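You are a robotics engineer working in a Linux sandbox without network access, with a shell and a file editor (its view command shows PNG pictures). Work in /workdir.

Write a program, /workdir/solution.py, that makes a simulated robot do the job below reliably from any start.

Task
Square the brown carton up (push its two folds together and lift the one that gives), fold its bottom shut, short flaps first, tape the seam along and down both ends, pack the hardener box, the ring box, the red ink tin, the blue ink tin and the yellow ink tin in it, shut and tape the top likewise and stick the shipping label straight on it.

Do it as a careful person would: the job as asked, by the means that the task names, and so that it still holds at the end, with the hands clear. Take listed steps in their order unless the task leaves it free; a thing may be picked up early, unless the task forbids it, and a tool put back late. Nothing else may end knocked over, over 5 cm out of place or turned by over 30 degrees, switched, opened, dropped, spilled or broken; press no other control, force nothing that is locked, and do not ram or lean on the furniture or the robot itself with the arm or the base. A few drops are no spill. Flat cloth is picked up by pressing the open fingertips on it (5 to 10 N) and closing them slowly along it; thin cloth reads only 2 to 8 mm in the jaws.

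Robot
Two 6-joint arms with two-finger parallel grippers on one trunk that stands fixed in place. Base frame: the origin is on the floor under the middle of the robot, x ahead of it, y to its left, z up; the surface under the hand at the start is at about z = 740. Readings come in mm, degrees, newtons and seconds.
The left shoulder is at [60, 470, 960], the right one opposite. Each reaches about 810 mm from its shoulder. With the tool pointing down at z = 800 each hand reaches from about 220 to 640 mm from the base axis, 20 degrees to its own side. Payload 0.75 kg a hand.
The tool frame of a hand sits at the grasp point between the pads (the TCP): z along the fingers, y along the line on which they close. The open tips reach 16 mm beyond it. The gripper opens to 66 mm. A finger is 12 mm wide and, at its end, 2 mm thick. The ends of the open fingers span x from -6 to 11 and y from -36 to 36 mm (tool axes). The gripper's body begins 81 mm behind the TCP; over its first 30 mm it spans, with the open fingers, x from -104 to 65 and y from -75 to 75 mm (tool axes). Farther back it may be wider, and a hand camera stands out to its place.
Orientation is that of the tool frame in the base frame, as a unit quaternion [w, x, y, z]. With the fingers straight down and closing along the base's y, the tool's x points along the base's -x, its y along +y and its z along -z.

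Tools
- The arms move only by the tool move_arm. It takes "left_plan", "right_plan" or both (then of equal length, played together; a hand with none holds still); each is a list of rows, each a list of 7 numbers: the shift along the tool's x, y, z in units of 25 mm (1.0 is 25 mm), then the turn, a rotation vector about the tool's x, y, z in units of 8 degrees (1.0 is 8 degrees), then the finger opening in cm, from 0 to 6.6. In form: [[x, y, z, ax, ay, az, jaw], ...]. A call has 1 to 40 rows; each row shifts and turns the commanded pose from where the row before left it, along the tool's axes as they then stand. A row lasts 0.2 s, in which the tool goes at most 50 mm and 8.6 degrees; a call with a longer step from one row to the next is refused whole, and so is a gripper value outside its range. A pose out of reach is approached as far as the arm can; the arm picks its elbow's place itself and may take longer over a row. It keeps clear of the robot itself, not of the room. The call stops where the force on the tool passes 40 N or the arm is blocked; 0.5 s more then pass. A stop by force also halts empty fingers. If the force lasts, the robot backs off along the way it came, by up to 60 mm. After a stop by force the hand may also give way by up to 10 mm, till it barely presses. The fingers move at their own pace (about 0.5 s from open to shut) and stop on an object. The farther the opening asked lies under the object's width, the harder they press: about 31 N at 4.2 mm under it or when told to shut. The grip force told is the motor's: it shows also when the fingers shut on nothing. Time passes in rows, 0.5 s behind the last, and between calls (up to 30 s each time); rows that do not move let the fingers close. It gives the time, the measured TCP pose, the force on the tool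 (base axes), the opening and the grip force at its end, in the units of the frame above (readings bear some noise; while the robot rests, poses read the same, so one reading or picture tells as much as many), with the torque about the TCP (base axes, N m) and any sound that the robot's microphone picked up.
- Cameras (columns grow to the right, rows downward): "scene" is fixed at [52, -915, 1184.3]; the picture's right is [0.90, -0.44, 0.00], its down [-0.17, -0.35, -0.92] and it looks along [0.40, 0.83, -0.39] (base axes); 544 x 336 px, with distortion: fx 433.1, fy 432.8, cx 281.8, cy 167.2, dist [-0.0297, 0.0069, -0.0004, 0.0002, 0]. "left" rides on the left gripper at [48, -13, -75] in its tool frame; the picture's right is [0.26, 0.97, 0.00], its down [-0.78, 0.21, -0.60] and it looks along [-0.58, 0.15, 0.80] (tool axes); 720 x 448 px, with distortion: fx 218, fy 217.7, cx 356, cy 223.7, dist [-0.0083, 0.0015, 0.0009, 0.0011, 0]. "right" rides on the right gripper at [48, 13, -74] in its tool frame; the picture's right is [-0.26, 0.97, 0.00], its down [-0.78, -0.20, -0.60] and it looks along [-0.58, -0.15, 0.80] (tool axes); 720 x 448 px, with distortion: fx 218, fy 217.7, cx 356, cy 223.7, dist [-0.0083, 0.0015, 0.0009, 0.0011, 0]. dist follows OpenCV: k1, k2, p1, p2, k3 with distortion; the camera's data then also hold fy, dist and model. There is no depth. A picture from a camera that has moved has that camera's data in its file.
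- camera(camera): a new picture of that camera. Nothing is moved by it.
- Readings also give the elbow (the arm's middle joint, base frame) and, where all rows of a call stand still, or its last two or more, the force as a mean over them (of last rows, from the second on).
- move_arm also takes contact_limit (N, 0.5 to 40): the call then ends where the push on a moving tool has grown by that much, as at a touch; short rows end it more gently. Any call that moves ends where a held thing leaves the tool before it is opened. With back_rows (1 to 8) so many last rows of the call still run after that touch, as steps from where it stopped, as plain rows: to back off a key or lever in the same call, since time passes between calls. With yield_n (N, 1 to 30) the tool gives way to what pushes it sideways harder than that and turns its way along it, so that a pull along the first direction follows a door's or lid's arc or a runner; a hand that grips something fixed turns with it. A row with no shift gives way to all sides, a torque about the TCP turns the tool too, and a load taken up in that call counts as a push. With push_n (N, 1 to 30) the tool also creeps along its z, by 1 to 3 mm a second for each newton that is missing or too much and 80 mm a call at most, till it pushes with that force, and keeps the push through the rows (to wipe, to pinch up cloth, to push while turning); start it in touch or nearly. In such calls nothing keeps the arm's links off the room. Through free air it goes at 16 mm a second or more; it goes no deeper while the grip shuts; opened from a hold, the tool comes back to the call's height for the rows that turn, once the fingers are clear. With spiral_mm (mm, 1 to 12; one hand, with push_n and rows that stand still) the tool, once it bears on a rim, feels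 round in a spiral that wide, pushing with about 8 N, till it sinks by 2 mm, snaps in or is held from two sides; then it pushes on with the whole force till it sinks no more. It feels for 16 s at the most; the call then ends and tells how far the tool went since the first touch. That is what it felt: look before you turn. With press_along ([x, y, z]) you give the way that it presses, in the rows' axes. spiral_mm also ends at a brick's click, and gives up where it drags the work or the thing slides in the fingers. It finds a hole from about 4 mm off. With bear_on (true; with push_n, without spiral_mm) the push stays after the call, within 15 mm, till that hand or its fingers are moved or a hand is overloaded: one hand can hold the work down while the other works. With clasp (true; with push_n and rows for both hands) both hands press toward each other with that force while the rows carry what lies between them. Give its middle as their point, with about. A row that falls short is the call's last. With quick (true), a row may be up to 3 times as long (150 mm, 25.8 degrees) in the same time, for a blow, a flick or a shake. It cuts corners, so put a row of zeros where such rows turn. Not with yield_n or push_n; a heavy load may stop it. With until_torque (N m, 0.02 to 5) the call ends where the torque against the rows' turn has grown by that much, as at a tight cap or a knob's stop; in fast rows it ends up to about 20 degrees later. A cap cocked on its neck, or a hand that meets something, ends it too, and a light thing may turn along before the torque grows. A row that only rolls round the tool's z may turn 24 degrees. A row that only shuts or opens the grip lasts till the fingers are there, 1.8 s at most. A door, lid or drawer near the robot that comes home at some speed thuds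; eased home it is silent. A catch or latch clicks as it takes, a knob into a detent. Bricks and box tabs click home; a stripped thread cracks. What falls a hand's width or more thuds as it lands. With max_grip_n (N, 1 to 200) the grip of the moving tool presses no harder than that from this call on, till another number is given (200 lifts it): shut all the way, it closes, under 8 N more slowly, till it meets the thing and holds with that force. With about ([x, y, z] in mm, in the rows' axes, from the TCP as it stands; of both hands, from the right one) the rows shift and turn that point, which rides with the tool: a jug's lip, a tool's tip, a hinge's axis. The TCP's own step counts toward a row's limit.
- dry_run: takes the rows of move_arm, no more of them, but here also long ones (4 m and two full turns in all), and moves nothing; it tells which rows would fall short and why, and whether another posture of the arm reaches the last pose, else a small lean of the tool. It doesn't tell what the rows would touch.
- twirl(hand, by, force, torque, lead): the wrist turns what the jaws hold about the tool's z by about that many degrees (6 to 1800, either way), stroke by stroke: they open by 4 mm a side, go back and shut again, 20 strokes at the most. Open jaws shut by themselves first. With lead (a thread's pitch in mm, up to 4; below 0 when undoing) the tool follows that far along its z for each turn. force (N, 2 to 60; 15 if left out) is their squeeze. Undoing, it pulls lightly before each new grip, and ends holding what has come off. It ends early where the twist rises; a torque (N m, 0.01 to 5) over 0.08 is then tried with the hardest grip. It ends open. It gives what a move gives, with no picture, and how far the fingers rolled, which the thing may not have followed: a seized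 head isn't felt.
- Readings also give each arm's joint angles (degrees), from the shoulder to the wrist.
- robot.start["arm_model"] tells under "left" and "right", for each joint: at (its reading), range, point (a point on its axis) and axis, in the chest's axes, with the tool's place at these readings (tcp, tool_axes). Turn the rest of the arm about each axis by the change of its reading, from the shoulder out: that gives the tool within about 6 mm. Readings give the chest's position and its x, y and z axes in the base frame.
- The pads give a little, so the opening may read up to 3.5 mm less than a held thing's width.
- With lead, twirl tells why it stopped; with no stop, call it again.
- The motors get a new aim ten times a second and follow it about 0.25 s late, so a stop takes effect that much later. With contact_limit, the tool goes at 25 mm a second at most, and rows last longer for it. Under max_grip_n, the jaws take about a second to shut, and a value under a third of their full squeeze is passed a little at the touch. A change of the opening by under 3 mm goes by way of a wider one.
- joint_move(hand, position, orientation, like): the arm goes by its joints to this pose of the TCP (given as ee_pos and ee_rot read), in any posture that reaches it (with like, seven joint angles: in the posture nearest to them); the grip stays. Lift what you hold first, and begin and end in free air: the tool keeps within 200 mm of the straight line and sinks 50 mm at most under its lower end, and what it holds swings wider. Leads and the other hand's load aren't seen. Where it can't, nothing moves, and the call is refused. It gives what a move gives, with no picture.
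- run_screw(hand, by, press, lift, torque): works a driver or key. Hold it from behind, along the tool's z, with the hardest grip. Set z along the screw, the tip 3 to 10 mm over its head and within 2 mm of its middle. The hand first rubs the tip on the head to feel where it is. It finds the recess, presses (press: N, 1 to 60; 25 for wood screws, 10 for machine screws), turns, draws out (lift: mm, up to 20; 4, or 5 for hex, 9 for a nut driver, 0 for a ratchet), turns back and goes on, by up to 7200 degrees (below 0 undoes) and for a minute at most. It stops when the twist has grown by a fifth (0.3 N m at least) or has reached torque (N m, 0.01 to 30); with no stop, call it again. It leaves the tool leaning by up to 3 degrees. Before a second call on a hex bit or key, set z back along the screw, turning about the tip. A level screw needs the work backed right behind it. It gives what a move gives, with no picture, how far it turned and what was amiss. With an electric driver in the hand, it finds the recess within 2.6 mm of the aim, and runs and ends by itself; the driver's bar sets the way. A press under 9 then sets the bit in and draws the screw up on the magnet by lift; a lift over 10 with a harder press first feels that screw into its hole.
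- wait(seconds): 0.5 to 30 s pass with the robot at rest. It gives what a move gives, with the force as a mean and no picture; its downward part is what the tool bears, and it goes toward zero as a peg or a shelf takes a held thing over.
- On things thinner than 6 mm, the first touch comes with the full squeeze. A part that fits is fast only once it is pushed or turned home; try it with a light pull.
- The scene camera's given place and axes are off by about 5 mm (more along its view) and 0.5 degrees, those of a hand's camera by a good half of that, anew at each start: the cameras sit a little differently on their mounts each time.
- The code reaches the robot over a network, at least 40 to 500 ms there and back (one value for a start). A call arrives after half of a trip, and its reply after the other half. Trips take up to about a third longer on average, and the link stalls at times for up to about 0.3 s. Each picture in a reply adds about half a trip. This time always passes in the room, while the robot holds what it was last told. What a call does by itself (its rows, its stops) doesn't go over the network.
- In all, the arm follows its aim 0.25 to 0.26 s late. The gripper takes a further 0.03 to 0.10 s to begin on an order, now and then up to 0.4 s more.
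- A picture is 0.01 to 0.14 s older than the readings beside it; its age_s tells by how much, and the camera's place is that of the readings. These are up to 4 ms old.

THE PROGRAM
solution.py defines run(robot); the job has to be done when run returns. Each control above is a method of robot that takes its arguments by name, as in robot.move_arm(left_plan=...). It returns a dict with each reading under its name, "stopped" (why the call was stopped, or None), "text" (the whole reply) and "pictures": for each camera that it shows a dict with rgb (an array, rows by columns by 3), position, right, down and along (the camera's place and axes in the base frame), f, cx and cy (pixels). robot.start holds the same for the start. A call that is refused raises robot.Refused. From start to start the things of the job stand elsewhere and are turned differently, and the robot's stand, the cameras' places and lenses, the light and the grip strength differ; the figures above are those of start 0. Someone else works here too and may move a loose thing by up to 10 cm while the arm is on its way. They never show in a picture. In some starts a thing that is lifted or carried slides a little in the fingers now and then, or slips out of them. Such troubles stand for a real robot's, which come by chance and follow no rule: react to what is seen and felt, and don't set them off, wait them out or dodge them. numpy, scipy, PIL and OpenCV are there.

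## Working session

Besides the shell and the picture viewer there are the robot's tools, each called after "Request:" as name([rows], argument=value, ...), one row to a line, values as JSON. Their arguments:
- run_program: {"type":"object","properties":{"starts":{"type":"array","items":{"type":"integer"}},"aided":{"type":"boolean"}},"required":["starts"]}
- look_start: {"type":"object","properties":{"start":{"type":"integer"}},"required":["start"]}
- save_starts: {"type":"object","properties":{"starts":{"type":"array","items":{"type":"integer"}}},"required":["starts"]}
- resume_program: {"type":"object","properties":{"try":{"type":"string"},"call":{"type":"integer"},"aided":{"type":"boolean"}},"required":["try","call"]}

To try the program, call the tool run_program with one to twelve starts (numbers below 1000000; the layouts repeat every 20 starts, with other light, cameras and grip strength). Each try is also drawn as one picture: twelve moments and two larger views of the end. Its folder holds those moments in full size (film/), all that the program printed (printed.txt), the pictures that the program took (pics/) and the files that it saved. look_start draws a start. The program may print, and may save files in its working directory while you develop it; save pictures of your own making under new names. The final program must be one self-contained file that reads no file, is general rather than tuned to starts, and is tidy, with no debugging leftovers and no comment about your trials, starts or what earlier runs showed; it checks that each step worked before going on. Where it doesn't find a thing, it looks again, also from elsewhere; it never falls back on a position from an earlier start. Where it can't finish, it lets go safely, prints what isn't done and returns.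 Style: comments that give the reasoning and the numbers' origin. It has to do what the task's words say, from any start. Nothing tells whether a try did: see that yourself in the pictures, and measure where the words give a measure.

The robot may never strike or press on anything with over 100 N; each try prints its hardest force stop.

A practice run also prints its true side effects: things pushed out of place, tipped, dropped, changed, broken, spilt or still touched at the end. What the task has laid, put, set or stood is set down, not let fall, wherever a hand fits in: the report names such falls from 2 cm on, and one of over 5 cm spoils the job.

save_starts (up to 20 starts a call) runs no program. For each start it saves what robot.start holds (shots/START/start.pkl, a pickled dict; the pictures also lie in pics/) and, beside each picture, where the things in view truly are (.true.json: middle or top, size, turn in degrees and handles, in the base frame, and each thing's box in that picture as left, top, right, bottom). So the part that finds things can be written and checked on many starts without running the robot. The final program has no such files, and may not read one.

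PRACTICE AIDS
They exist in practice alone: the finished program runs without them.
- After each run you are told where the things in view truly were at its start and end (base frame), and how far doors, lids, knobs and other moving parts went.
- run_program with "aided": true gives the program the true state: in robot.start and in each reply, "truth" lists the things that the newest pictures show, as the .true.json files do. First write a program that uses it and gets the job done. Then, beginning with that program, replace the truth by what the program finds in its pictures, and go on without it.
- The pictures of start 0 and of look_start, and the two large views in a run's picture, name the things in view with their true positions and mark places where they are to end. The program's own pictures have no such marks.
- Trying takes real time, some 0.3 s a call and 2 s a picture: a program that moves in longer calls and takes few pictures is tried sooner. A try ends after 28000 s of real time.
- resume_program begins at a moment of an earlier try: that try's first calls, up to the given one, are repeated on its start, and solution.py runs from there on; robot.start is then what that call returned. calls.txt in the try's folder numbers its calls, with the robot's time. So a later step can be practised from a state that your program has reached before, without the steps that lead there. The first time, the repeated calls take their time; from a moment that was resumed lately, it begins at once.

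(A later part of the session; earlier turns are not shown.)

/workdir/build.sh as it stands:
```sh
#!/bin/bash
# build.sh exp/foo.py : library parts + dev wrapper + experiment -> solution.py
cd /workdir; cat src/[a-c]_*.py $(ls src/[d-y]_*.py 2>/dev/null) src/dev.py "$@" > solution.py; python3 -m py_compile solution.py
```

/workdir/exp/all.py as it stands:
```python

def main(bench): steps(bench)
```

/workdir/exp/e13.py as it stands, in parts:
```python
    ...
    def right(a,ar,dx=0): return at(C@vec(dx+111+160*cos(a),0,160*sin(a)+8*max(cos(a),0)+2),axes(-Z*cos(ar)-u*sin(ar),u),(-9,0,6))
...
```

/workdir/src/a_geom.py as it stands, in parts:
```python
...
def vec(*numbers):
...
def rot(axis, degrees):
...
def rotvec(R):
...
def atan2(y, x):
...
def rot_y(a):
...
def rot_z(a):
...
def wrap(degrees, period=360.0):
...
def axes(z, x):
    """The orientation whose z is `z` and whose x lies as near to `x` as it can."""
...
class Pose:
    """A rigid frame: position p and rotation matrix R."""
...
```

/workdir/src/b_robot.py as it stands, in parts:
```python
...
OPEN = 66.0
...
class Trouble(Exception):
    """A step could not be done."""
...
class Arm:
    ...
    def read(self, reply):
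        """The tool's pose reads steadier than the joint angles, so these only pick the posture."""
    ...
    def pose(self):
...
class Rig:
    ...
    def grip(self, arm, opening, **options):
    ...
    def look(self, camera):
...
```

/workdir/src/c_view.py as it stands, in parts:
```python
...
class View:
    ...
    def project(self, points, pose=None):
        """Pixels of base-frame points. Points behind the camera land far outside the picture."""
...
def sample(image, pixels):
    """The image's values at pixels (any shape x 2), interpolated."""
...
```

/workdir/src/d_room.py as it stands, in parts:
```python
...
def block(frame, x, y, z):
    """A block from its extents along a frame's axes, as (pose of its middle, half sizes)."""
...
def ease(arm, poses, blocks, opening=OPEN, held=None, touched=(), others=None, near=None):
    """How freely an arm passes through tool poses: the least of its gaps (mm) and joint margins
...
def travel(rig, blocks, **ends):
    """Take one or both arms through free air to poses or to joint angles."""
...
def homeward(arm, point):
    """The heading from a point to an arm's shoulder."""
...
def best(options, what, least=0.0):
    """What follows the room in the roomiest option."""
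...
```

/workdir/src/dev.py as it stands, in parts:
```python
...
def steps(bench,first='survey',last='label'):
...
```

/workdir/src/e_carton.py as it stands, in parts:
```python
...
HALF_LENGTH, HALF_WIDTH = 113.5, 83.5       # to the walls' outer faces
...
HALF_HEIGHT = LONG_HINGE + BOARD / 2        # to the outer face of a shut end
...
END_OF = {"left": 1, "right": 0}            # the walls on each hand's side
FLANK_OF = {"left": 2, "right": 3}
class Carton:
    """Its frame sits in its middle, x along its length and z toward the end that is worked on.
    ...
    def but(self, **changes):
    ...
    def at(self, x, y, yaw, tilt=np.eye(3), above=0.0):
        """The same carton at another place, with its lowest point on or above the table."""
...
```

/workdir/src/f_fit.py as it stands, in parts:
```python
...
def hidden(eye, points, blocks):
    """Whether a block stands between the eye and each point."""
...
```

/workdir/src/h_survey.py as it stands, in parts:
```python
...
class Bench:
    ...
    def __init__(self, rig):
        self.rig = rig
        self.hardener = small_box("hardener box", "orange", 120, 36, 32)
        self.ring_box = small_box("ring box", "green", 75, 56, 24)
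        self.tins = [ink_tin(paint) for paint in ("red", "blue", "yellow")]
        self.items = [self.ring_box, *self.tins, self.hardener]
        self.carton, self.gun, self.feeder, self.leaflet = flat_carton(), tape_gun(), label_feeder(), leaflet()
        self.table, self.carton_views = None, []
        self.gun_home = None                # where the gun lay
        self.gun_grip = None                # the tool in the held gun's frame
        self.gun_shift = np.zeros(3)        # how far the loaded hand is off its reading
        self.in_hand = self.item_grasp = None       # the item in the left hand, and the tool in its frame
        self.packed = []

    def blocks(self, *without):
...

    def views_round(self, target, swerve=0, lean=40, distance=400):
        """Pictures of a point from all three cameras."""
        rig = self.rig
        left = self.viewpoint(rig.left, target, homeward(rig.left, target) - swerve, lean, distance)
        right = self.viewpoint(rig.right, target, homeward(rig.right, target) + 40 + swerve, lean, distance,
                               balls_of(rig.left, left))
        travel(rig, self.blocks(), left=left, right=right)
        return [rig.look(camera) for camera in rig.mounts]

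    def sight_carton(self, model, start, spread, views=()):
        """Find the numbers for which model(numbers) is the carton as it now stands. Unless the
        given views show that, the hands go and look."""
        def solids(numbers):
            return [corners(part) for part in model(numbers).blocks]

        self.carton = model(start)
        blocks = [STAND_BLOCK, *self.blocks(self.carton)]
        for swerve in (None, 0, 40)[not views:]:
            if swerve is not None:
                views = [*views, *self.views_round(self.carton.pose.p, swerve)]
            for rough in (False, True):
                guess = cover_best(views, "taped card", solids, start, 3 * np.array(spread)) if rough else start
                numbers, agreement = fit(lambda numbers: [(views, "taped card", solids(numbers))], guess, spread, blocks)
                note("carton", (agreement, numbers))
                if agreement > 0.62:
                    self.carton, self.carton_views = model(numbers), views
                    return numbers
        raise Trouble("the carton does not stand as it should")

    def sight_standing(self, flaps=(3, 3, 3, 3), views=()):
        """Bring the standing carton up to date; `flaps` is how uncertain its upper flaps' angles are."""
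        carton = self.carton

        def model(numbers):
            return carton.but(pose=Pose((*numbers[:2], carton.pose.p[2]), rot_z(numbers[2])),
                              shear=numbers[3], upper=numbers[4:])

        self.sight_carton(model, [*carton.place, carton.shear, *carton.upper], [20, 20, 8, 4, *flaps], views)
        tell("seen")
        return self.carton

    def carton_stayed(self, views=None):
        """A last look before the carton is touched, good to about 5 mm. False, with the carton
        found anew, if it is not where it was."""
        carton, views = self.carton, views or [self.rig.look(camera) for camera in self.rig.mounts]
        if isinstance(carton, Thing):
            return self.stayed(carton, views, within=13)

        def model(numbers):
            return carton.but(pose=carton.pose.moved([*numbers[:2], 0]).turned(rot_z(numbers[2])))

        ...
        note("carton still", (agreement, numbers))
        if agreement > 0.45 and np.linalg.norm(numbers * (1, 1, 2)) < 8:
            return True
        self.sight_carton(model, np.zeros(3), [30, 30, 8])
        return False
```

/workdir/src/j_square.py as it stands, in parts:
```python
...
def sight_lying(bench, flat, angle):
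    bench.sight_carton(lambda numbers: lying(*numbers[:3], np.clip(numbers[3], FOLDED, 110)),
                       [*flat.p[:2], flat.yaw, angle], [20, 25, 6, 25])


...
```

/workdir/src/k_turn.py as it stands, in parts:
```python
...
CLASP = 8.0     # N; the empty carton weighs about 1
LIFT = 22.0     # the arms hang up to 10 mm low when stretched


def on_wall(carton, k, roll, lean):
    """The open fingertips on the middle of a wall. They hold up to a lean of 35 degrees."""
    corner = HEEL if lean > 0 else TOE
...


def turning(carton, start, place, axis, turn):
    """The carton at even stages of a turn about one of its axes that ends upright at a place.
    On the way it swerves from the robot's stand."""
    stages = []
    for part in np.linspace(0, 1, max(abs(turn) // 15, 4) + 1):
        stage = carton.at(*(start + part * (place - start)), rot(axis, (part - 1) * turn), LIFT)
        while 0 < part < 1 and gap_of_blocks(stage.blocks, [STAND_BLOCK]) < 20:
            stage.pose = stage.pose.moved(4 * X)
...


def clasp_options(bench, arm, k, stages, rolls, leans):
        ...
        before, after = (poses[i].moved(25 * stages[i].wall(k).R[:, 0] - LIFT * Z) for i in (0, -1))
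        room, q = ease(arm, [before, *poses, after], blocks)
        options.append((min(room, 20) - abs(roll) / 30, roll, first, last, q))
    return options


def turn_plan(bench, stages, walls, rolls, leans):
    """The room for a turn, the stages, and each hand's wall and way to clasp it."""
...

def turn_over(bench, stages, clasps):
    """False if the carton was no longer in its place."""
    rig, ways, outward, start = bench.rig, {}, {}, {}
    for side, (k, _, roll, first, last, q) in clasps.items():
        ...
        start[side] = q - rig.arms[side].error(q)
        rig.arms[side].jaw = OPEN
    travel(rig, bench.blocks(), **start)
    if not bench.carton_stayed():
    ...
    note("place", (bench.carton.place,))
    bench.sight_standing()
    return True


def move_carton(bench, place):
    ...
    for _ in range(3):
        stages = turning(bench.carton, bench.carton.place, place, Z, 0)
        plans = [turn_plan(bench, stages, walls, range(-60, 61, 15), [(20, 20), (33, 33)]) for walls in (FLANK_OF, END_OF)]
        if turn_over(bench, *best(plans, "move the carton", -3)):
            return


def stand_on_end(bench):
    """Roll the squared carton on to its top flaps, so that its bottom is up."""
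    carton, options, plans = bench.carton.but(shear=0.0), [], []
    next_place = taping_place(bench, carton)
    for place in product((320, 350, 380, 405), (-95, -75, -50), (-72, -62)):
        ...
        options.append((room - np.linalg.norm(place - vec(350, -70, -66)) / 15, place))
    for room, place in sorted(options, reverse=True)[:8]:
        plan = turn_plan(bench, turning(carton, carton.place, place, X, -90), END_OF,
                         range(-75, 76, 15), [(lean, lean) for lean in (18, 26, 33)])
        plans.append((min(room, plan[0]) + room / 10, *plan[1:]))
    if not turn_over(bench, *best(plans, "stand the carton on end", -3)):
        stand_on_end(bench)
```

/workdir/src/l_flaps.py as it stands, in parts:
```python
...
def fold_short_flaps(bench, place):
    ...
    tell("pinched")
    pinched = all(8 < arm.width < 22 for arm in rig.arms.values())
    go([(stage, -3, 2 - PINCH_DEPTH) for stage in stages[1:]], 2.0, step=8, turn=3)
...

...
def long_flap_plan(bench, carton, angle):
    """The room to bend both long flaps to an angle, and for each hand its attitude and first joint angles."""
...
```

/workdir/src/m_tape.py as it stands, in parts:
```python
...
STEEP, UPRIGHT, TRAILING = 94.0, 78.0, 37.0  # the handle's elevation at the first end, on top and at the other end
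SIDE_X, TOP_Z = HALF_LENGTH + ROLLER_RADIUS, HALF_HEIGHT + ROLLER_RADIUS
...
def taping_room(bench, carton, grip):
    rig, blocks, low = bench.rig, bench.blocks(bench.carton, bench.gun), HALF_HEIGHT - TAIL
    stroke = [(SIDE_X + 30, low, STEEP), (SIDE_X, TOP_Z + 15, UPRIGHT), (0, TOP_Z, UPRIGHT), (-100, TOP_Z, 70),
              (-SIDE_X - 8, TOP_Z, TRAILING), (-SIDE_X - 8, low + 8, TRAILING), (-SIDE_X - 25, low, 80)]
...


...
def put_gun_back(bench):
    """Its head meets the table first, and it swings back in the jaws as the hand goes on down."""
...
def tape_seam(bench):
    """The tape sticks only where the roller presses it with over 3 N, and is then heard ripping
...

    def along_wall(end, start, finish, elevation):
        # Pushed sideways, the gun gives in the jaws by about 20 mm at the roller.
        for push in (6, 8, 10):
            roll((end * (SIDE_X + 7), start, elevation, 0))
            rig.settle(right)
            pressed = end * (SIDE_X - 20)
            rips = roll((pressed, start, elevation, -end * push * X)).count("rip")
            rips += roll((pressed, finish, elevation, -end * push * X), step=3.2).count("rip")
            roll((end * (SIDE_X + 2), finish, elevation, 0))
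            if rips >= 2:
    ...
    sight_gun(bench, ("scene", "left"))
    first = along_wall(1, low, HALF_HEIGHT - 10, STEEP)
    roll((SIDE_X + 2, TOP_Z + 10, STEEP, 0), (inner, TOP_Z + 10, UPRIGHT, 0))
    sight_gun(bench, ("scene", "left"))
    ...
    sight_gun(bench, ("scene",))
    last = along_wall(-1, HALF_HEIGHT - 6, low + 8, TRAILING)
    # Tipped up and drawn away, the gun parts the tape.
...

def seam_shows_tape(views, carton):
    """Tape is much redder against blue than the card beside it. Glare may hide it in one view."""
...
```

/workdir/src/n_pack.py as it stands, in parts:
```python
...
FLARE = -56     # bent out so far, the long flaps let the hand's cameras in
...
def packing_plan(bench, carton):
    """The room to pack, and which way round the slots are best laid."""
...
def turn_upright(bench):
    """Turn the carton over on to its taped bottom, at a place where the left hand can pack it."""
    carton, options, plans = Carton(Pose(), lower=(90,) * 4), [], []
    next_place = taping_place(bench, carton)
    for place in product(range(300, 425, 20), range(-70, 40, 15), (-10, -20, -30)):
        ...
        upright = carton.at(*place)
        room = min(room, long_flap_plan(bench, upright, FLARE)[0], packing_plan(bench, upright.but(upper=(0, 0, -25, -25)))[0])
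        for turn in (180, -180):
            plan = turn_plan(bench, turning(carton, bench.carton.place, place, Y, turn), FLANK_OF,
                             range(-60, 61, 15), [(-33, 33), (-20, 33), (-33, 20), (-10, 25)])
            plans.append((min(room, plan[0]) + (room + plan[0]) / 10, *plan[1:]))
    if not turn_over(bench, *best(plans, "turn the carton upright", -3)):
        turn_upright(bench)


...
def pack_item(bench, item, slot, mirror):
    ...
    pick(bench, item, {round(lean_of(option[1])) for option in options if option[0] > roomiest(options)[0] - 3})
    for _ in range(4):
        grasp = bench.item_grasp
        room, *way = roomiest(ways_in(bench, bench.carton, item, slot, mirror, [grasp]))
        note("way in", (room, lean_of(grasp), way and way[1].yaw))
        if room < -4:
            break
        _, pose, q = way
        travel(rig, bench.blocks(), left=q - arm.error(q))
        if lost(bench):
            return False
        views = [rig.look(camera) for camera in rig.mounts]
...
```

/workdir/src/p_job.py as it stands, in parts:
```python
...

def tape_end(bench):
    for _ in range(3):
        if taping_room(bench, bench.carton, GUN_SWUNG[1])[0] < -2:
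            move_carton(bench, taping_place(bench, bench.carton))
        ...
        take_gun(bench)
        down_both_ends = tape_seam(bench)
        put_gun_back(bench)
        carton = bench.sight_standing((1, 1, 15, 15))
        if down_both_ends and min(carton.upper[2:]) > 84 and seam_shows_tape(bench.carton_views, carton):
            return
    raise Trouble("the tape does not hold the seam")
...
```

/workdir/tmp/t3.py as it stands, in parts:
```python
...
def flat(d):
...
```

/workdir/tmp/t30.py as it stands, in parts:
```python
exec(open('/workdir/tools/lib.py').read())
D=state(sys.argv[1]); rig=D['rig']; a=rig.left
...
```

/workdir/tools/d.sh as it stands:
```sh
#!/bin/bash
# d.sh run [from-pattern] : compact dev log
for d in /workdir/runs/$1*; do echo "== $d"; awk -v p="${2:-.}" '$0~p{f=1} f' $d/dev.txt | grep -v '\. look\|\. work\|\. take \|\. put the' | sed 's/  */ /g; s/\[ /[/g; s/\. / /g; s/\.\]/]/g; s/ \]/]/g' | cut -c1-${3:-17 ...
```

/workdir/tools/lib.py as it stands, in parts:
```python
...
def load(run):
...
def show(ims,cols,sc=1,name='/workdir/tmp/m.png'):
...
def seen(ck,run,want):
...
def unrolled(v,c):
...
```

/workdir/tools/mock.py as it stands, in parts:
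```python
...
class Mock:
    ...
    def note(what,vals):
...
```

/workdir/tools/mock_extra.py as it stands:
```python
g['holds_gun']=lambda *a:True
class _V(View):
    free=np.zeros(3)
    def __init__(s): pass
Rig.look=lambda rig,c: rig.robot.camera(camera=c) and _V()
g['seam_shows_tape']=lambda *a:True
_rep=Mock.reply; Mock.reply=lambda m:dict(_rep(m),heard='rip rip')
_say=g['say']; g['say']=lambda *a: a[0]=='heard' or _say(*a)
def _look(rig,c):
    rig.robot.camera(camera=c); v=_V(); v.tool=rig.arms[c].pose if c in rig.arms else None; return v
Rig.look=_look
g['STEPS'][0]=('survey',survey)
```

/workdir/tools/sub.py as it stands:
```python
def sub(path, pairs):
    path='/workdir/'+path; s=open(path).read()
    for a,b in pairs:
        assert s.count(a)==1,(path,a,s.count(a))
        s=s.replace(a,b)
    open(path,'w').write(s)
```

```bash
cd /workdir; python3 - <<'E'
exec(open('tools/sub.py').read())
sub('src/k_turn.py',[
('''LIFT = 22.0     # the arms hang up to 10 mm low when stretched
''','''LIFT = 22.0     # the arms hang up to 10 mm low when stretched
# Of four fingertips only two might bear, and the carton would swing about them. Three all bear.
CLASP_JAWS = {"left": 0.0, "right": OPEN}
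'''),
('"""The open fingertips on the middle','"""The fingertips on the middle'),
('''def turning(carton, start, place, axis, turn):
    """The carton at even stages of a turn about one of its axes that ends upright at a place.
    On the way it swerves from the robot's stand."""
    stages = []
    for part in np.linspace(0, 1, max(abs(turn) // 15, 4) + 1):
        stage = carton.at(*(start + part * (place - start)), rot(axis, (part - 1) * turn), LIFT)
''','''def tilt_of(carton, axis):
    """Its place, and by how much it is turned from upright about one of its own level axes."""
    yaw = wrap(atan2(*(carton.pose.R @ axis)[1::-1]) - atan2(*axis[1::-1]))
    return vec(*carton.pose.p[:2], yaw), rotvec(rot_z(-yaw) @ carton.pose.R) @ axis


def turning(carton, start, tilt, axis, place):
    """The carton at even stages of a turn about one of its axes that ends upright at a place.
    On the way it swerves from the robot's stand."""
    stages = []
    for part in np.linspace(0, 1, max(round(abs(tilt) / 15), 4) + 1):
        stage = carton.at(*(start + part * (place - start)), rot(axis, (1 - part) * tilt), LIFT)
'''),
('room, q = ease(arm, [before, *poses, after], blocks)','room, q = ease(arm, [before, *poses, after], blocks, CLASP_JAWS[arm.side])'),
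('''def turn_over(bench, stages, clasps):
    """False if the carton was no longer in its place."""
''','''def sight_turned(bench, axis):
    """If the carton has slipped in the clasp, it lies tipped about the same axis."""
    carton = bench.carton

    def tipped(numbers):
        return carton.but(shear=numbers[4]).at(*numbers[:3], rot(axis, numbers[3]))

    try:
        bench.sight_standing()
    except Trouble:
        tilts = (90, 60) if axis is X else (90, -90, 180)
        bench.sight_carton(tipped, [[*carton.place, tilt, 0] for tilt in tilts], [30, 30, 8, 6, 5])


def turn_over(bench, axis, stages, clasps):
    """Gives whether the carton then stands upright."""
'''),
('''        rig.arms[side].jaw = OPEN
    travel''','''        rig.grip(rig.arms[side], CLASP_JAWS[side])
    travel'''),
('''    bench.sight_standing()
    return True
''','''    sight_turned(bench, axis)
    return abs(tilt_of(bench.carton, axis)[1]) < 1
'''),
('''        stages = turning(bench.carton, bench.carton.place, place, Z, 0)''','''        stages = turning(bench.carton, bench.carton.place, 0, Y, place)'''),
('turn_over(bench, *best(plans, "move the carton", -3))','turn_over(bench, Y, *best(plans, "move the carton", -3))'),
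('''    carton, options, plans = bench.carton.but(shear=0.0), [], []
''','''    carton, options = bench.carton.but(shear=0.0), []
'''),
('''    for room, place in sorted(options, reverse=True)[:8]:
        plan = turn_plan(bench, turning(carton, carton.place, place, X, -90), END_OF,
                         range(-75, 76, 15), [(lean, lean) for lean in (18, 26, 33)])
        plans.append((min(room, plan[0]) + room / 10, *plan[1:]))
    if not turn_over(bench, *best(plans, "stand the carton on end", -3)):
        stand_on_end(bench)
''','''    for _ in range(4):
        plans = []
        for room, place in sorted(options, reverse=True)[:8]:
            plan = turn_plan(bench, turning(carton, *tilt_of(bench.carton, X), X, place), END_OF,
                             range(-75, 76, 15), [(lean, lean) for lean in (18, 25, 31)])
            plans.append((min(room, plan[0]) + room / 10, *plan[1:]))
        if turn_over(bench, X, *best(plans, "stand the carton on end", -3)):
            return
    raise Trouble("the carton could not be stood on end")
'''),
('options.append((min(room, 20) - abs(roll) / 30, roll','options.append((min(room, 20) - abs(roll) / 30 - (abs(first) + abs(last)) / 20, roll'),
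])
sub('src/n_pack.py',[
('''    carton, options, plans = Carton(Pose(), lower=(90,) * 4), [], []
''','''    if not bench.carton.lower[0]:
        bench.carton = Carton(bench.carton.pose @ Pose(R=rot_y(180)), lower=(90,) * 4)
    carton, options, places = bench.carton, [], []
'''),
('''        room = min(room, long_flap_plan(bench, upright, FLARE)[0], packing_plan(bench, upright.but(upper=(0, 0, -25, -25)))[0])
        for turn in (180, -180):
            plan = turn_plan(bench, turning(carton, bench.carton.place, place, Y, turn), FLANK_OF,
                             range(-60, 61, 15), [(-33, 33), (-20, 33), (-33, 20), (-10, 25)])
            plans.append((min(room, plan[0]) + (room + plan[0]) / 10, *plan[1:]))
    if not turn_over(bench, *best(plans, "turn the carton upright", -3)):
        turn_upright(bench)
''','''        places.append((min(room, long_flap_plan(bench, upright, FLARE)[0],
                           packing_plan(bench, upright.but(upper=(0, 0, -25, -25)))[0]), place))
    for _ in range(4):
        plans, (start, tilt) = [], tilt_of(bench.carton, Y)
        for (room, place), tilt in product(places, (180, -180) if abs(tilt) > 170 else [tilt]):
            plan = turn_plan(bench, turning(carton, start, tilt, Y, place), FLANK_OF,
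                             range(-60, 61, 15), [(-33, 33), (-20, 33), (-33, 20), (-10, 25), (20, 33)])
            plans.append((min(room, plan[0]) + (room + plan[0]) / 10, *plan[1:]))
        if turn_over(bench, Y, *best(plans, "turn the carton upright", -5)):
            return
    raise Trouble("the carton could not be turned upright")
''')])
sub('src/h_survey.py',[
('''    def sight_carton(self, model, start, spread, views=()):
        """Find the numbers for which model(numbers) is the carton as it now stands. Unless the
        given views show that, the hands go and look."""''','''    def sight_carton(self, model, starts, spread, views=()):
        """Find the numbers, near one of the starts, for which model(numbers) is the carton as it
        now stands. Unless the given views show that, the hands go and look."""'''),
('self.carton = model(start)\n','self.carton = model(starts[0])\n'),
('for rough in (False, True):','for rough, start in product((False, True), starts):'),
('self.sight_carton(model, [*carton.place, carton.shear, *carton.upper],','self.sight_carton(model, [[*carton.place, carton.shear, *carton.upper]],'),
('''        if agreement > 0.45 and np.linalg.norm(numbers * (1, 1, 2)) < 8:
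            return True
        self.sight_carton(model, np.zeros(3), [30, 30, 8])
        return False
''','''        if agreement > 0.45 and np.linalg.norm(numbers * (1, 1, 2)) < 8 or self.false_alarm:
            self.false_alarm = False
            return True
        self.false_alarm = np.linalg.norm(self.sight_carton(model, [np.zeros(3)], [30, 30, 8])) < 6
        return False
'''),
('''        self.gun_home = None ''','''        self.false_alarm = False            # the last look took the carton for moved, and a better one did not
        self.gun_home = None '''),
])
sub('src/j_square.py',[('[*flat.p[:2], flat.yaw, angle], [20, 25, 6, 25])','[[*flat.p[:2], flat.yaw, there] for there in (angle, 25)], [20, 25, 6, 25])')])
sub('src/m_tape.py',[
('(SIDE_X, TOP_Z + 15, UPRIGHT), (0, TOP_Z, UPRIGHT)','(SIDE_X + 5, TOP_Z + 15, STEEP - 8), (0, TOP_Z, UPRIGHT)'),
('''    def along_wall(end, start, finish, elevation):
''','''    def along_wall(end, start, finish):
'''),
('(end * (SIDE_X + 7), start, elevation, 0)','(end * (SIDE_X + 7), *start, 0)'),
('(pressed, start, elevation, ','(pressed, *start, '),
('(pressed, finish, elevation, ','(pressed, *finish, '),
('(end * (SIDE_X + 2), finish, elevation, 0)','(end * (SIDE_X + 2), *finish, 0)'),
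('along_wall(1, low, HALF_HEIGHT - 10, STEEP)','along_wall(1, (low, STEEP), (HALF_HEIGHT - 10, STEEP - 4))'),
('(SIDE_X + 2, TOP_Z + 10, STEEP, 0)','(SIDE_X + 2, TOP_Z + 10, STEEP - 8, 0)'),
('along_wall(-1, HALF_HEIGHT - 6, low + 8, TRAILING)','along_wall(-1, (HALF_HEIGHT - 6, TRAILING), (low + 8, TRAILING))'),
])
E
cat > exp/r3.py <<'E'

RESUME='060_start20/ck_square.pkl'
def main(bench): steps(bench,'stood')
E
./build.sh exp/all.py; (python3 tools/mock.py -q 9 1 2>&1 | tail -12 > tmp/a.txt & python3 tools/mock.py -q 10 15 2>&1 | tail -14; wait; cat tmp/a.txt) | tr '\n' ';' | tr -s ' '; ./build.sh exp/r3.py
```

```text
 low: take ring box -8.0; low: square the carton up 3.8; low: turn the carton upright 3.4; low: way in 5.7;done;10 mock: robot time 813 s, 315 calls, 137 pics, cpu 50.9 s; low: slide the carton along -4.0; low: stand the carton on end 5.5; low: way in 5.6;done;15 mock: robot time 803 s, 319 calls, 140 pics, cpu 46.5 s; low: take ring box 0.2; low: way in 5.3;done;9 mock: robot time 808 s, 316 calls, 140 pics, cpu 44.7 s; low: way in 5.3; low: take blue ink tin 3.9; low: way in 4.0;done;1 mock: robot time 822 s, 319 calls, 140 pics, cpu 45.6 s;
```

Request:
resume_program(try="060_start20", call=143, aided=true)

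```text
start 20: the program ran to its end; ended at 1079 s after 521 calls; force stops 0; side effects: none; picture: runs/063_start20/film.png
truly, at the start (base frame, mm): brown carton middle [351.0, -196.0, 742.0], turned -81.0 degrees; hardener box middle [546.0, 180.0, 756.0], turned 146.0 degrees; brown carton inside top [307.0, -203.0, 823.0], turned -81.0 degrees; ring box middle [474.0, -13.0, 752.0], turned -91.0 degrees; ink tin middle [317.0, -1.0, 760.0], turned 49.0 degrees; ink tin middle [433.0, 123.0, 760.0], turned 107.0 degrees; ink tin middle [365.0, 266.0, 760.0], turned -114.0 degrees; shipping label middle [560.0, 13.0, 815.0], turned -89.0 degrees; brown carton left wall middle [347.0, -166.0, 748.0], turned to 2.0 degrees (shut 90.0, open 0.0); brown carton left top flap middle [433.0, -153.0, 748.0], turned to 0.0 degrees (shut 90.0, open 0.0); brown carton left bottom flap middle [260.0, -180.0, 748.0], turned to 0.0 degrees (shut 90.0, open 0.0); brown carton front top flap middle [442.0, -182.0, 742.0], turned to 0.0 degrees (shut 90.0, open 0.0); brown carton front bottom flap middle [261.0, -210.0, 742.0], turned to 0.0 degrees (shut 90.0, open 0.0); brown carton back wall middle [376.0, -354.0, 751.0], turned to 178.0 degrees (shut 90.0, open 0.0); brown carton back top flap middle [466.0, -340.0, 751.0], turned to 0.0 degrees (shut 90.0, open 0.0); brown carton back bottom flap middle [286.0, -368.0, 751.0], turned to 0.0 degrees (shut 90.0, open 0.0)
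truly, at the end (base frame, mm): brown carton middle [335.0, -174.0, 792.0], turned 151.0 degrees; shipping label middle [390.0, -65.0, 845.0], turned -118.0 degrees; brown carton front top flap middle [354.0, -138.0, 843.0], turned to 90.6 degrees (shut 90.0, open 0.0); brown carton left top flap middle [437.0, -136.0, 836.0], turned to 94.8 degrees (shut 90.0, open 0.0); brown carton back top flap middle [394.0, -67.0, 843.0], turned to 90.6 degrees (shut 90.0, open 0.0); brown carton right top flap middle [311.0, -68.0, 832.0], turned to 99.7 degrees (shut 90.0, open 0.0); brown carton right wall middle [276.0, -49.0, 792.0], turned to 90.2 degrees (shut 90.0, open 0.0); brown carton left wall middle [472.0, -156.0, 792.0], turned to 90.2 degrees (shut 90.0, open 0.0); brown carton back wall middle [414.0, -31.0, 792.0], turned to 89.8 degrees (shut 90.0, open 0.0); label feeder middle [586.0, 14.0, 777.0], turned -89.0 degrees
truly, parts that move: brown carton left wall turns from 90 (shut) to 0 (open) degrees: 2 at the start, 2 to 92.3 on the way, 90.2 at the end; brown carton left top flap turns from 90 (shut) to 0 (open) degrees: 0 at the start, 0 to 146.4 on the way, 94.8 at the end; brown carton left bottom flap turns from 90 (shut) to 0 (open) degrees: 0 at the start, 0 to 163 on the way, 89.7 at the end; brown carton front top flap turns from 90 (shut) to 0 (open) degrees: 0 at the start, -52.6 to 90.8 on the way, 90.6 at the end; brown carton front bottom flap turns from 90 (shut) to 0 (open) degrees: 0 at the start, -1.5 to 90.6 on the way, 90 at the end; brown carton back wall turns from 90 (shut) to 0 (open) degrees: 178 at the start, 87.7 to 178 on the way, 89.8 at the end; brown carton back top flap turns from 90 (shut) to 0 (open) degrees: 0 at the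 start, -56.5 to 90.8 on the way, 90.6 at the end; brown carton back bottom flap turns from 90 (shut) to 0 (open) degrees: 0 at the start, -1.5 to 90.7 on the way, 90 at the end
done
```

```bash
cd /workdir; cat > tools/s.sh <<'E'
#!/bin/bash
# s.sh run : checkpoints and troubles
for d in /workdir/runs/$1*; do echo "== $(basename $d)"; grep -E 'CHECKPOINT|TROUBLE|stopped|Traceback|Error|thud|line [0-9]' $d/dev.txt | grep -v 'left the tool' | sed -E 's/^\[([0-9]+) [0-9]+s\] CHECKPOINT (\w+) .*/\2:\1/; s/<run_path>.//' | cut -c1-200 | tr '\n' ' '; echo; done; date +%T
E
chmod +x tools/s.sh; tools/s.sh 063
```

```text
== 063_start20
stood:168 short:187 long:216 taped:295 upright:321 flared:342 packed:465 short2:520 long2:547 taped2:617 label:664 
22:42:31
```

```bash
cd /workdir; tools/d.sh 063 'CHECKPOINT upright' 150 | grep -v 'heard\|left the tool\|^\[[0-9]* [0-9]*s\] \[' | sed -E 's/L err.*\| //' | awk '/CHECKPOINT long2/{exit} {print}' | grep -v ' seen: C.*T 0 0 -2' | cut -c1-170
```

```text
== /workdir/runs/063_start20
[321 543s] CHECKPOINT upright wall=306
[321 543s]  bend the long flaps 14.15
[328 557s]  carton still 0.73 [1.2 -0.9 -0.1]
[336 566s] bent: C[340 5 792] y169.6 W 90?/90? B 94? 93? 90? 90? T 0? -0? 1? -0?
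[341 574s]  carton 0.85 [336 3 -10 0 -0 1 -27 -23]
[341 574s] seen: C[340 2 792] y169.8 W 90/90 B 93 92 90 90? T 0 -0 -24 -26
[342 575s] CHECKPOINT flared wall=332
[346 578s]  carton 0.96 [339 1 -10 -0 -0 1 -26 -24]
[346 578s] seen: C[340 2 792] y169.8 W 90/90 B 93 92 90? 90 T 0 -0 -24 -26
[346 578s]  pack the carton 7.69
[348 583s]  ring box 0.84 [-2.7 -0 0]
[353 589s]  way in 8.08 26.00 90.00
[357 594s]  held 0.80 [-0.2 0 0.8] -0.27
[357 594s]  carton still 0.74 [-0.4 -0.2 -0.3]
[368 610s]  carton 0.96 [339 1 -9 -1 -0 1 -28 -23]
[368 610s] seen: C[340 2 792] y169.8 W 90/90 B 93? 92 90? 90 T 0 -0 -24 -26
[368 610s]  ring box 0.57 [40.1 -35.9 -44.8]
[368 610s] true ring[35 -33 -32]t0
[370 614s]  red ink tin 0.62 [-0.8 -3.5 0]
[377 622s]  way in 6.87 26.00 75.05
[381 629s]  held 0.85 [-0.4 -0 0.4] -2.07
[381 629s]  carton still 0.81 [-1.8 -0.1 -0]
[392 644s]  carton 0.96 [340 2 -10 -1 -0 1 -27 -23]
[392 644s] seen: C[340 2 792] y169.8 W 90/90 B 90? 90 90? 90 T 0 -0 -24 -26
[392 644s]  ring box 0.63 [47.5 -37.4 -44.8]
[392 644s]  red ink tin 1.00 [-22.5 -49.3 -45.8]
[392 644s] true ring[43 -35 -33]t0 ink [-20 -50 -26]t6
[394 648s]  blue ink tin 0.46 [0.4 -0.3 0]
[399 654s]  way in 12.70 8.00 119.91
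[403 658s]  held 0.94 [-0.6 -0.3 0.1] -0.52
[403 658s]  carton still 0.90 [-0.7 -1.3 -0.5]
[414 672s]  carton 0.96 [340 1 -10 -1 -0 1 -27 -24]
[414 672s] seen: C[340 2 792] y169.8 W 90/90 B 90? 90 90? 90 T 0 -0 -24 -26
[414 672s]  ring box 0.33 [44.9 -37.5 -44.8]
[414 672s]  red ink tin 1.00 [-23 -49.3 -45.8]
[414 672s]  blue ink tin 0.96 [-23.8 1.3 -45.8]
[414 672s] true ring[43 -35 -33]t0 ink [-20 -50 -26]t6 ink [-21 0 -25]t6
[416 680s]  yellow ink tin 0.77 [-2.1 0.2 0]
[423 689s]  way in 7.79 26.00 -104.92
[427 696s]  held 0.73 [-5.6 -0.1 1.3] 10.49
[427 696s]  carton still 0.81 [-0.5 -0.7 -1]
[427 696s]  way in 5.77 36.49 -119.86
[431 698s]  held 0.73 [1.7 -0.2 0.7] -4.08
[431 698s]  carton still 0.78 [-0.9 -0.7 -0.9]
[442 715s]  carton 0.98 [339 1 -10 -1 -0 1 -27 -24]
[442 715s] seen: C[340 2 792] y169.8 W 90/90 B 90? 90? 90? 90 T 0 -0 -24 -26
[442 715s]  ring box 0.59 [44.2 -34 -44.8]
[442 715s]  red ink tin 1.00 [-23.2 -49.8 -45.8]
[442 715s]  blue ink tin 0.96 [-23.7 0.6 -45.8]
[442 715s]  yellow ink tin 1.00 [21.4 50.3 -45.8]
[442 715s] true ring[43 -35 -33]t0 ink [-20 -50 -26]t6 ink [-21 0 -25]t6 ink [19 50 -26]t6
[444 718s]  hardener box 0.89 [-3 -2.8 0]
[449 726s]  way in 11.09 8.00 90.00
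[453 730s]  held 0.92 [0 -0.4 1.5] -0.07
[453 730s]  carton still 0.79 [-0.6 0.2 -0.1]
[464 744s]  carton 0.99 [340 1 -10 -1 0 1 -27 -24]
[464 744s] seen: C[340 2 792] y169.8 W 90/90 B 90? 90 90? 90 T 0 -0 -24 -26
[464 744s]  ring box 0.56 [43.9 -33.1 -44.8]
[464 744s]  red ink tin 0.33 [-21.2 -49.4 -45.8]
[464 744s]  blue ink tin 0.33 [-21.8 2.6 -45.8]
[464 744s]  yellow ink tin 0.95 [21.6 50.5 -45.8]
[464 744s]  hardener box 0.80 [-13.9 -13.1 -6.8]
[464 744s] true hard[-13 -14 10]t5 ring[43 -35 -33]t0 ink [-20 -50 -26]t6 ink [-21 0 -26]t6 ink [19 50 -26]t6
[465 745s] CHECKPOINT packed wall=472
[465 745s]  tape the carton 13.21 [370 -105 -28]
[465 745s]  fold the short flaps 15.96
[469 757s]  carton still 0.71 [-0.4 -0 -0.1]
[473 765s] in: C[340 2 792] y169.8 W 90?/90? B 90? 90? 90? 90? T 0? -0? -24? -2
[477 770s] pinched: C[340 2 792] y169.8 W 90?/90? B 90? 90? 90? 90? T 0? -0? -24? -26?
[478 774s] carried: C[340 2 792] y169.8 W 90?/90? B 90? 90? 90? 90? T 0? -0? -24
[483 781s]  carton 0.87 [370 -105 -30 0 93 91 -27 -24]
[483 781s] seen: C[370 -105 792] y150.2 W 90/90 B 90 90 90? 90? T 87 95 -24 -26
[483 781s]  tape the carton 13.21 [370 -105 -28]
[483 781s]  fold the short flaps 16.03
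[487 790s]  carton still 0.69 [-0.7 -2.7 -0.4]
[491 798s] in: C[370 -105 792] y150.2 W 90?/90? B 90? 90? 90? 90? T 87? 95? -24? 
[495 802s] pinched: C[370 -105 792] y150.2 W 90?/90? B 90? 90? 90? 90? T 87? 9
[496 804s] carried: C[370 -105 792] y150.2 W 90?/90? B 90? 90? 90? 90? T 87? 95
[501 809s]  carton 0.87 [371 -101 -29 -0 93 91 -27 -24]
[501 809s] seen: C[371 -102 792] y150.5 W 90/90 B 90 90 90? 90? T 88 99 -24 -26
[501 809s]  tape the carton 13.21 [370 -105 -28]
[501 809s]  fold the short flaps 16.19
[505 818s]  carton still 0.73 [-0.9 -2.8 0.6]
[509 826s] in: C[371 -102 792] y150.5 W 90?/90? B 90? 90? 90? 90? T 88? 99? -24? -26?
[513 830s] pinched: C[371 -102 792] y150.5 W 90?/90? B 90? 90? 90? 90? T 88? 99? -24? -26?
[514 832s] carried: C[371 -102 792] y150.5 W 90?/90? B 90? 90? 90? 90? T 88? 99? 
[519 837s]  carton 0.86 [370 -100 -29 -0 92 91 -27 -23]
[519 837s] seen: C[371 -101 792] y150.7 W 90/90 B 90 90 90? 90? T 89 100 -24 -26
[520 839s] CHECKPOINT short2 wall=572
[520 839s]  bend the long flaps 17.00
[527 852s]  carton still 0.93 [-1.4 -0.3 -0.2]
[541 866s] bent: C[371 -101 792] y150.7 W 90?/90? B 90? 90? 90? 90? T 89? 100? -24
[546 874s]  carton 0.83 [370 -99 -29 -1 92 91 44 45]
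[546 874s] seen: C[370 -100 792] y151.5 W 90/90 B 90? 90 90 90? T 89 100 44 44
```

```bash
cd /workdir; grep 'pinched\|seam\|label' runs/063_start20/dev.txt | sed -E 's/err\[[^]]*\] F\[[^]]*\]//g; s/\|.*//' | tr -s ' '; cat > tools/tape.py <<'E'
#!/usr/bin/env python3
"""tape.py runs... : unrolled tape views after each taping"""
exec(open('/workdir/tools/lib.py').read())
ims=[]
for run in sys.argv[1:]:
  for d in sorted(glob.glob(f'/workdir/runs/{run}*')):
    name=os.path.basename(d); st,L=load(d)
    for ck in ('taped','taped2'):
        if not os.path.exists(f'{d}/ck_{ck}.pkl'): continue
        n=pickle.load(open(f'{d}/ck_{ck}.pkl','rb'))['n']; want=[e['n'] for e in L if e['call']=='camera' and e['n']<n][-3:-1]
        D,b,V=seen(f'{name}/ck_{ck}.pkl',name,want)
        for v in V:
            im=unrolled(v,b.carton)[35:132].copy(); cv2.putText(im,f'{name[9:]} {ck}',(2,10),0,.4,(255,255,255)); ims.append(im)
show(ims,2 if len(ims)<9 else 4,1 if len(ims)<9 else .85)
E
python3 tools/tape.py 063
```

```text
[180 288s] pinched: L w18 R w17 
[294 474s] . seam 1.00
[477 770s] pinched: L w14 R w23 
[495 802s] pinched: L w14 R w24 
[513 830s] pinched: L w14 R w24 
[616 996s] . seam 1.00
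[617 997s] . take the label 12.50 P[-14. 8. 0.]z[0.94, -0.34, 0.0]y-110 15.33 [ 59. 43. 95. 69. -35. 56.]
[624 1006s] . label feeder 0.52 [1. 0.1 0. ]
[638 1025s] . press the label on 12.25 [[-1. -0. 0.]
[642 1033s] . label in hand 0.60 [ 0.7 1. -0.5] 20.50
[663 1078s] . label 0.89 [-4.3 0.3 0. ] -0.09
[664 1079s] CHECKPOINT label wall=814
```

View /workdir/tmp/m.png

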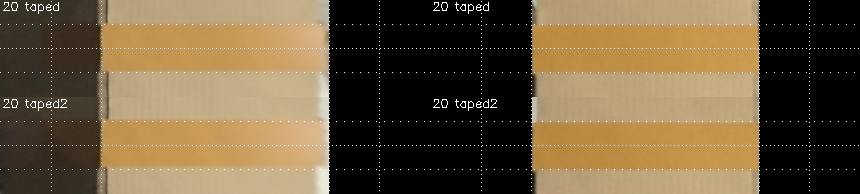

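```bash
cd /workdir; python3 - <<'E'
exec(open('tools/sub.py').read())
s=open('src/m_tape.py').read()
s=s[:s.index('def seam_shows_tape')]+'''def tape_shown(bench):
    """Whether tape shows along the seam, and whether it does 45 mm down both ends. It is much
    redder against blue than the card beside it. Glare may hide it in one view."""
    views = bench.views_round(bench.carton.pose.p, (25, 75), 52, 350)
    carton = bench.sight_standing((1, 1, 15, 15), views)
    along, across = np.meshgrid(np.arange(-158, 159, 4.0), np.arange(-48, 49, 4.0))
    down = np.maximum(np.abs(along) - HALF_LENGTH, 0)
    points = carton.pose @ np.stack([np.clip(along, -HALF_LENGTH, HALF_LENGTH), across, HALF_HEIGHT - down], -1)
    body = block(carton.pose, *[(1 - half, half - 1) for half in (HALF_LENGTH, HALF_WIDTH, HALF_HEIGHT)])
    contrast, off = np.zeros(along.shape[1]), np.abs(across[:, 0])
    for view in views:
        colours = sample(np.float32(view.rgb), view.project(points)) + 1
        warmth = np.log(colours[..., 0] / colours[..., 2]) * ~hidden(view.pose.p, points, [body])
        contrast = np.maximum(contrast, np.median(warmth[off < 13], axis=0) - np.median(warmth[off > 33], axis=0))
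    last, seam, first = np.split(contrast > 0.25, [11, -11])
    note("seam", (last.mean(), seam.mean(), first.mean(), np.r_[contrast[:11], contrast[-11:]] * 10))
    return min(carton.upper[2:]) > 84 and seam.mean() > 0.92, min(first.mean(), last.mean()) > 0.8
'''
open('src/m_tape.py','w').write(s)
sub('src/h_survey.py',[
('''    def views_round(self, target, swerve=0, lean=40, distance=400):
        """Pictures of a point from all three cameras."""''','''    def views_round(self, target, swerves=(0, 40), lean=40, distance=400):
        """Pictures of a point from all three cameras, the hands' so far round from their shoulders."""'''),
('homeward(rig.left, target) - swerve,','homeward(rig.left, target) + swerves[0],'),
('homeward(rig.right, target) + 40 + swerve,','homeward(rig.right, target) + swerves[1],'),
('''        rig = self.rig
        left = self.viewpoint''','''        rig = self.rig
        for arm in rig.arms.values():
            if arm.held is None:
                arm.jaw = OPEN
        left = self.viewpoint'''),
('''        for swerve in (None, 0, 40)[not views:]:
            if swerve is not None:
                views = [*views, *self.views_round(self.carton.pose.p, swerve)]''','''        for swerves in (None, (0, 40), (-40, 80))[not views:]:
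            if swerves:
                views = [*views, *self.views_round(self.carton.pose.p, swerves)]'''),
('self.carton, self.carton_views = model(numbers), views','self.carton = model(numbers)'),
('self.table, self.carton_views = None, []','self.table = None'),
])
sub('src/p_job.py',[
('''def tape_end(bench):
    for _ in range(3):''','''def tape_end(bench):
    """The first strip counts if its two tails were both heard and seen, a later one if either."""
    for strip in range(3):'''),
('''        down_both_ends = tape_seam(bench)
        put_gun_back(bench)
        carton = bench.sight_standing((1, 1, 15, 15))
        if down_both_ends and min(carton.upper[2:]) > 84 and seam_shows_tape(bench.carton_views, carton):
''','''        heard = tape_seam(bench)
        put_gun_back(bench)
        holding, seen = tape_shown(bench)
        if holding and (heard or seen if strip else heard and seen):
''')])
sub('src/l_flaps.py',[('8 < arm.width < 22','8 < arm.width < 28')])
E
sed -i "s/g\['seam_shows_tape'\]=lambda \*a:True/g['tape_shown']=lambda b:(bool(b.views_round(b.carton.pose.p,(25,75),52,350)),True)/" tools/mock_extra.py; grep -n "jaw = OPEN" src/*.py | cut -c1-100; ./build.sh exp/all.py;  (python3 tools/mock.py -q 2 2>&1 | tail -12 > tmp/a.txt & python3 tools/mock.py -q 3 2>&1 | tail -14; wait; cat tmp/a.txt) | tr '\n' ';' | tr -s ' '
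```

```text
src/b_robot.py:62:        self.jaw = OPEN
src/h_survey.py:180:                arm.jaw = OPEN
src/i_items.py:69:        arm.jaw = OPEN
src/j_square.py:135:        rig.left.jaw = rig.right.jaw = OPEN
src/l_flaps.py:50:    rig.left.jaw = rig.right.jaw = OPEN
src/l_flaps.py:65:    rig.left.jaw = rig.right.jaw = OPEN
src/m_tape.py:176:    left.jaw = OPEN
src/n_pack.py:116:    rig.left.jaw = OPEN
src/n_pack.py:130:    rig.right.jaw = OPEN
src/o_label.py:149:    rig.left.jaw = rig.right.jaw = OPEN
 low: slide the carton along -0.1; low: way in 5.3;done;3 mock: robot time 847 s, 333 calls, 142 pics, cpu 49.5 s; low: way in 5.4;done;2 mock: robot time 817 s, 328 calls, 142 pics, cpu 50.1 s;
```

```bash
cd /workdir; python3 - <<'E'
exec(open('tools/sub.py').read())
sub('src/h_survey.py',[
('''        for arm in rig.arms.values():
            if arm.held is None:
                arm.jaw = OPEN
        left = self.viewpoint''','''        left = self.viewpoint'''),
('''        travel(rig, self.blocks(), left=left, right=right)
''','''        travel(rig, self.blocks(), left=left, right=right)
        for arm in rig.arms.values():
            if arm.held is None and arm.jaw < OPEN:
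                rig.grip(arm, OPEN)
''')])
sub('src/o_label.py',[('    rig.left.jaw = rig.right.jaw = OPEN\n','')])
E
./build.sh exp/all.py
```

```text
(no output)
```

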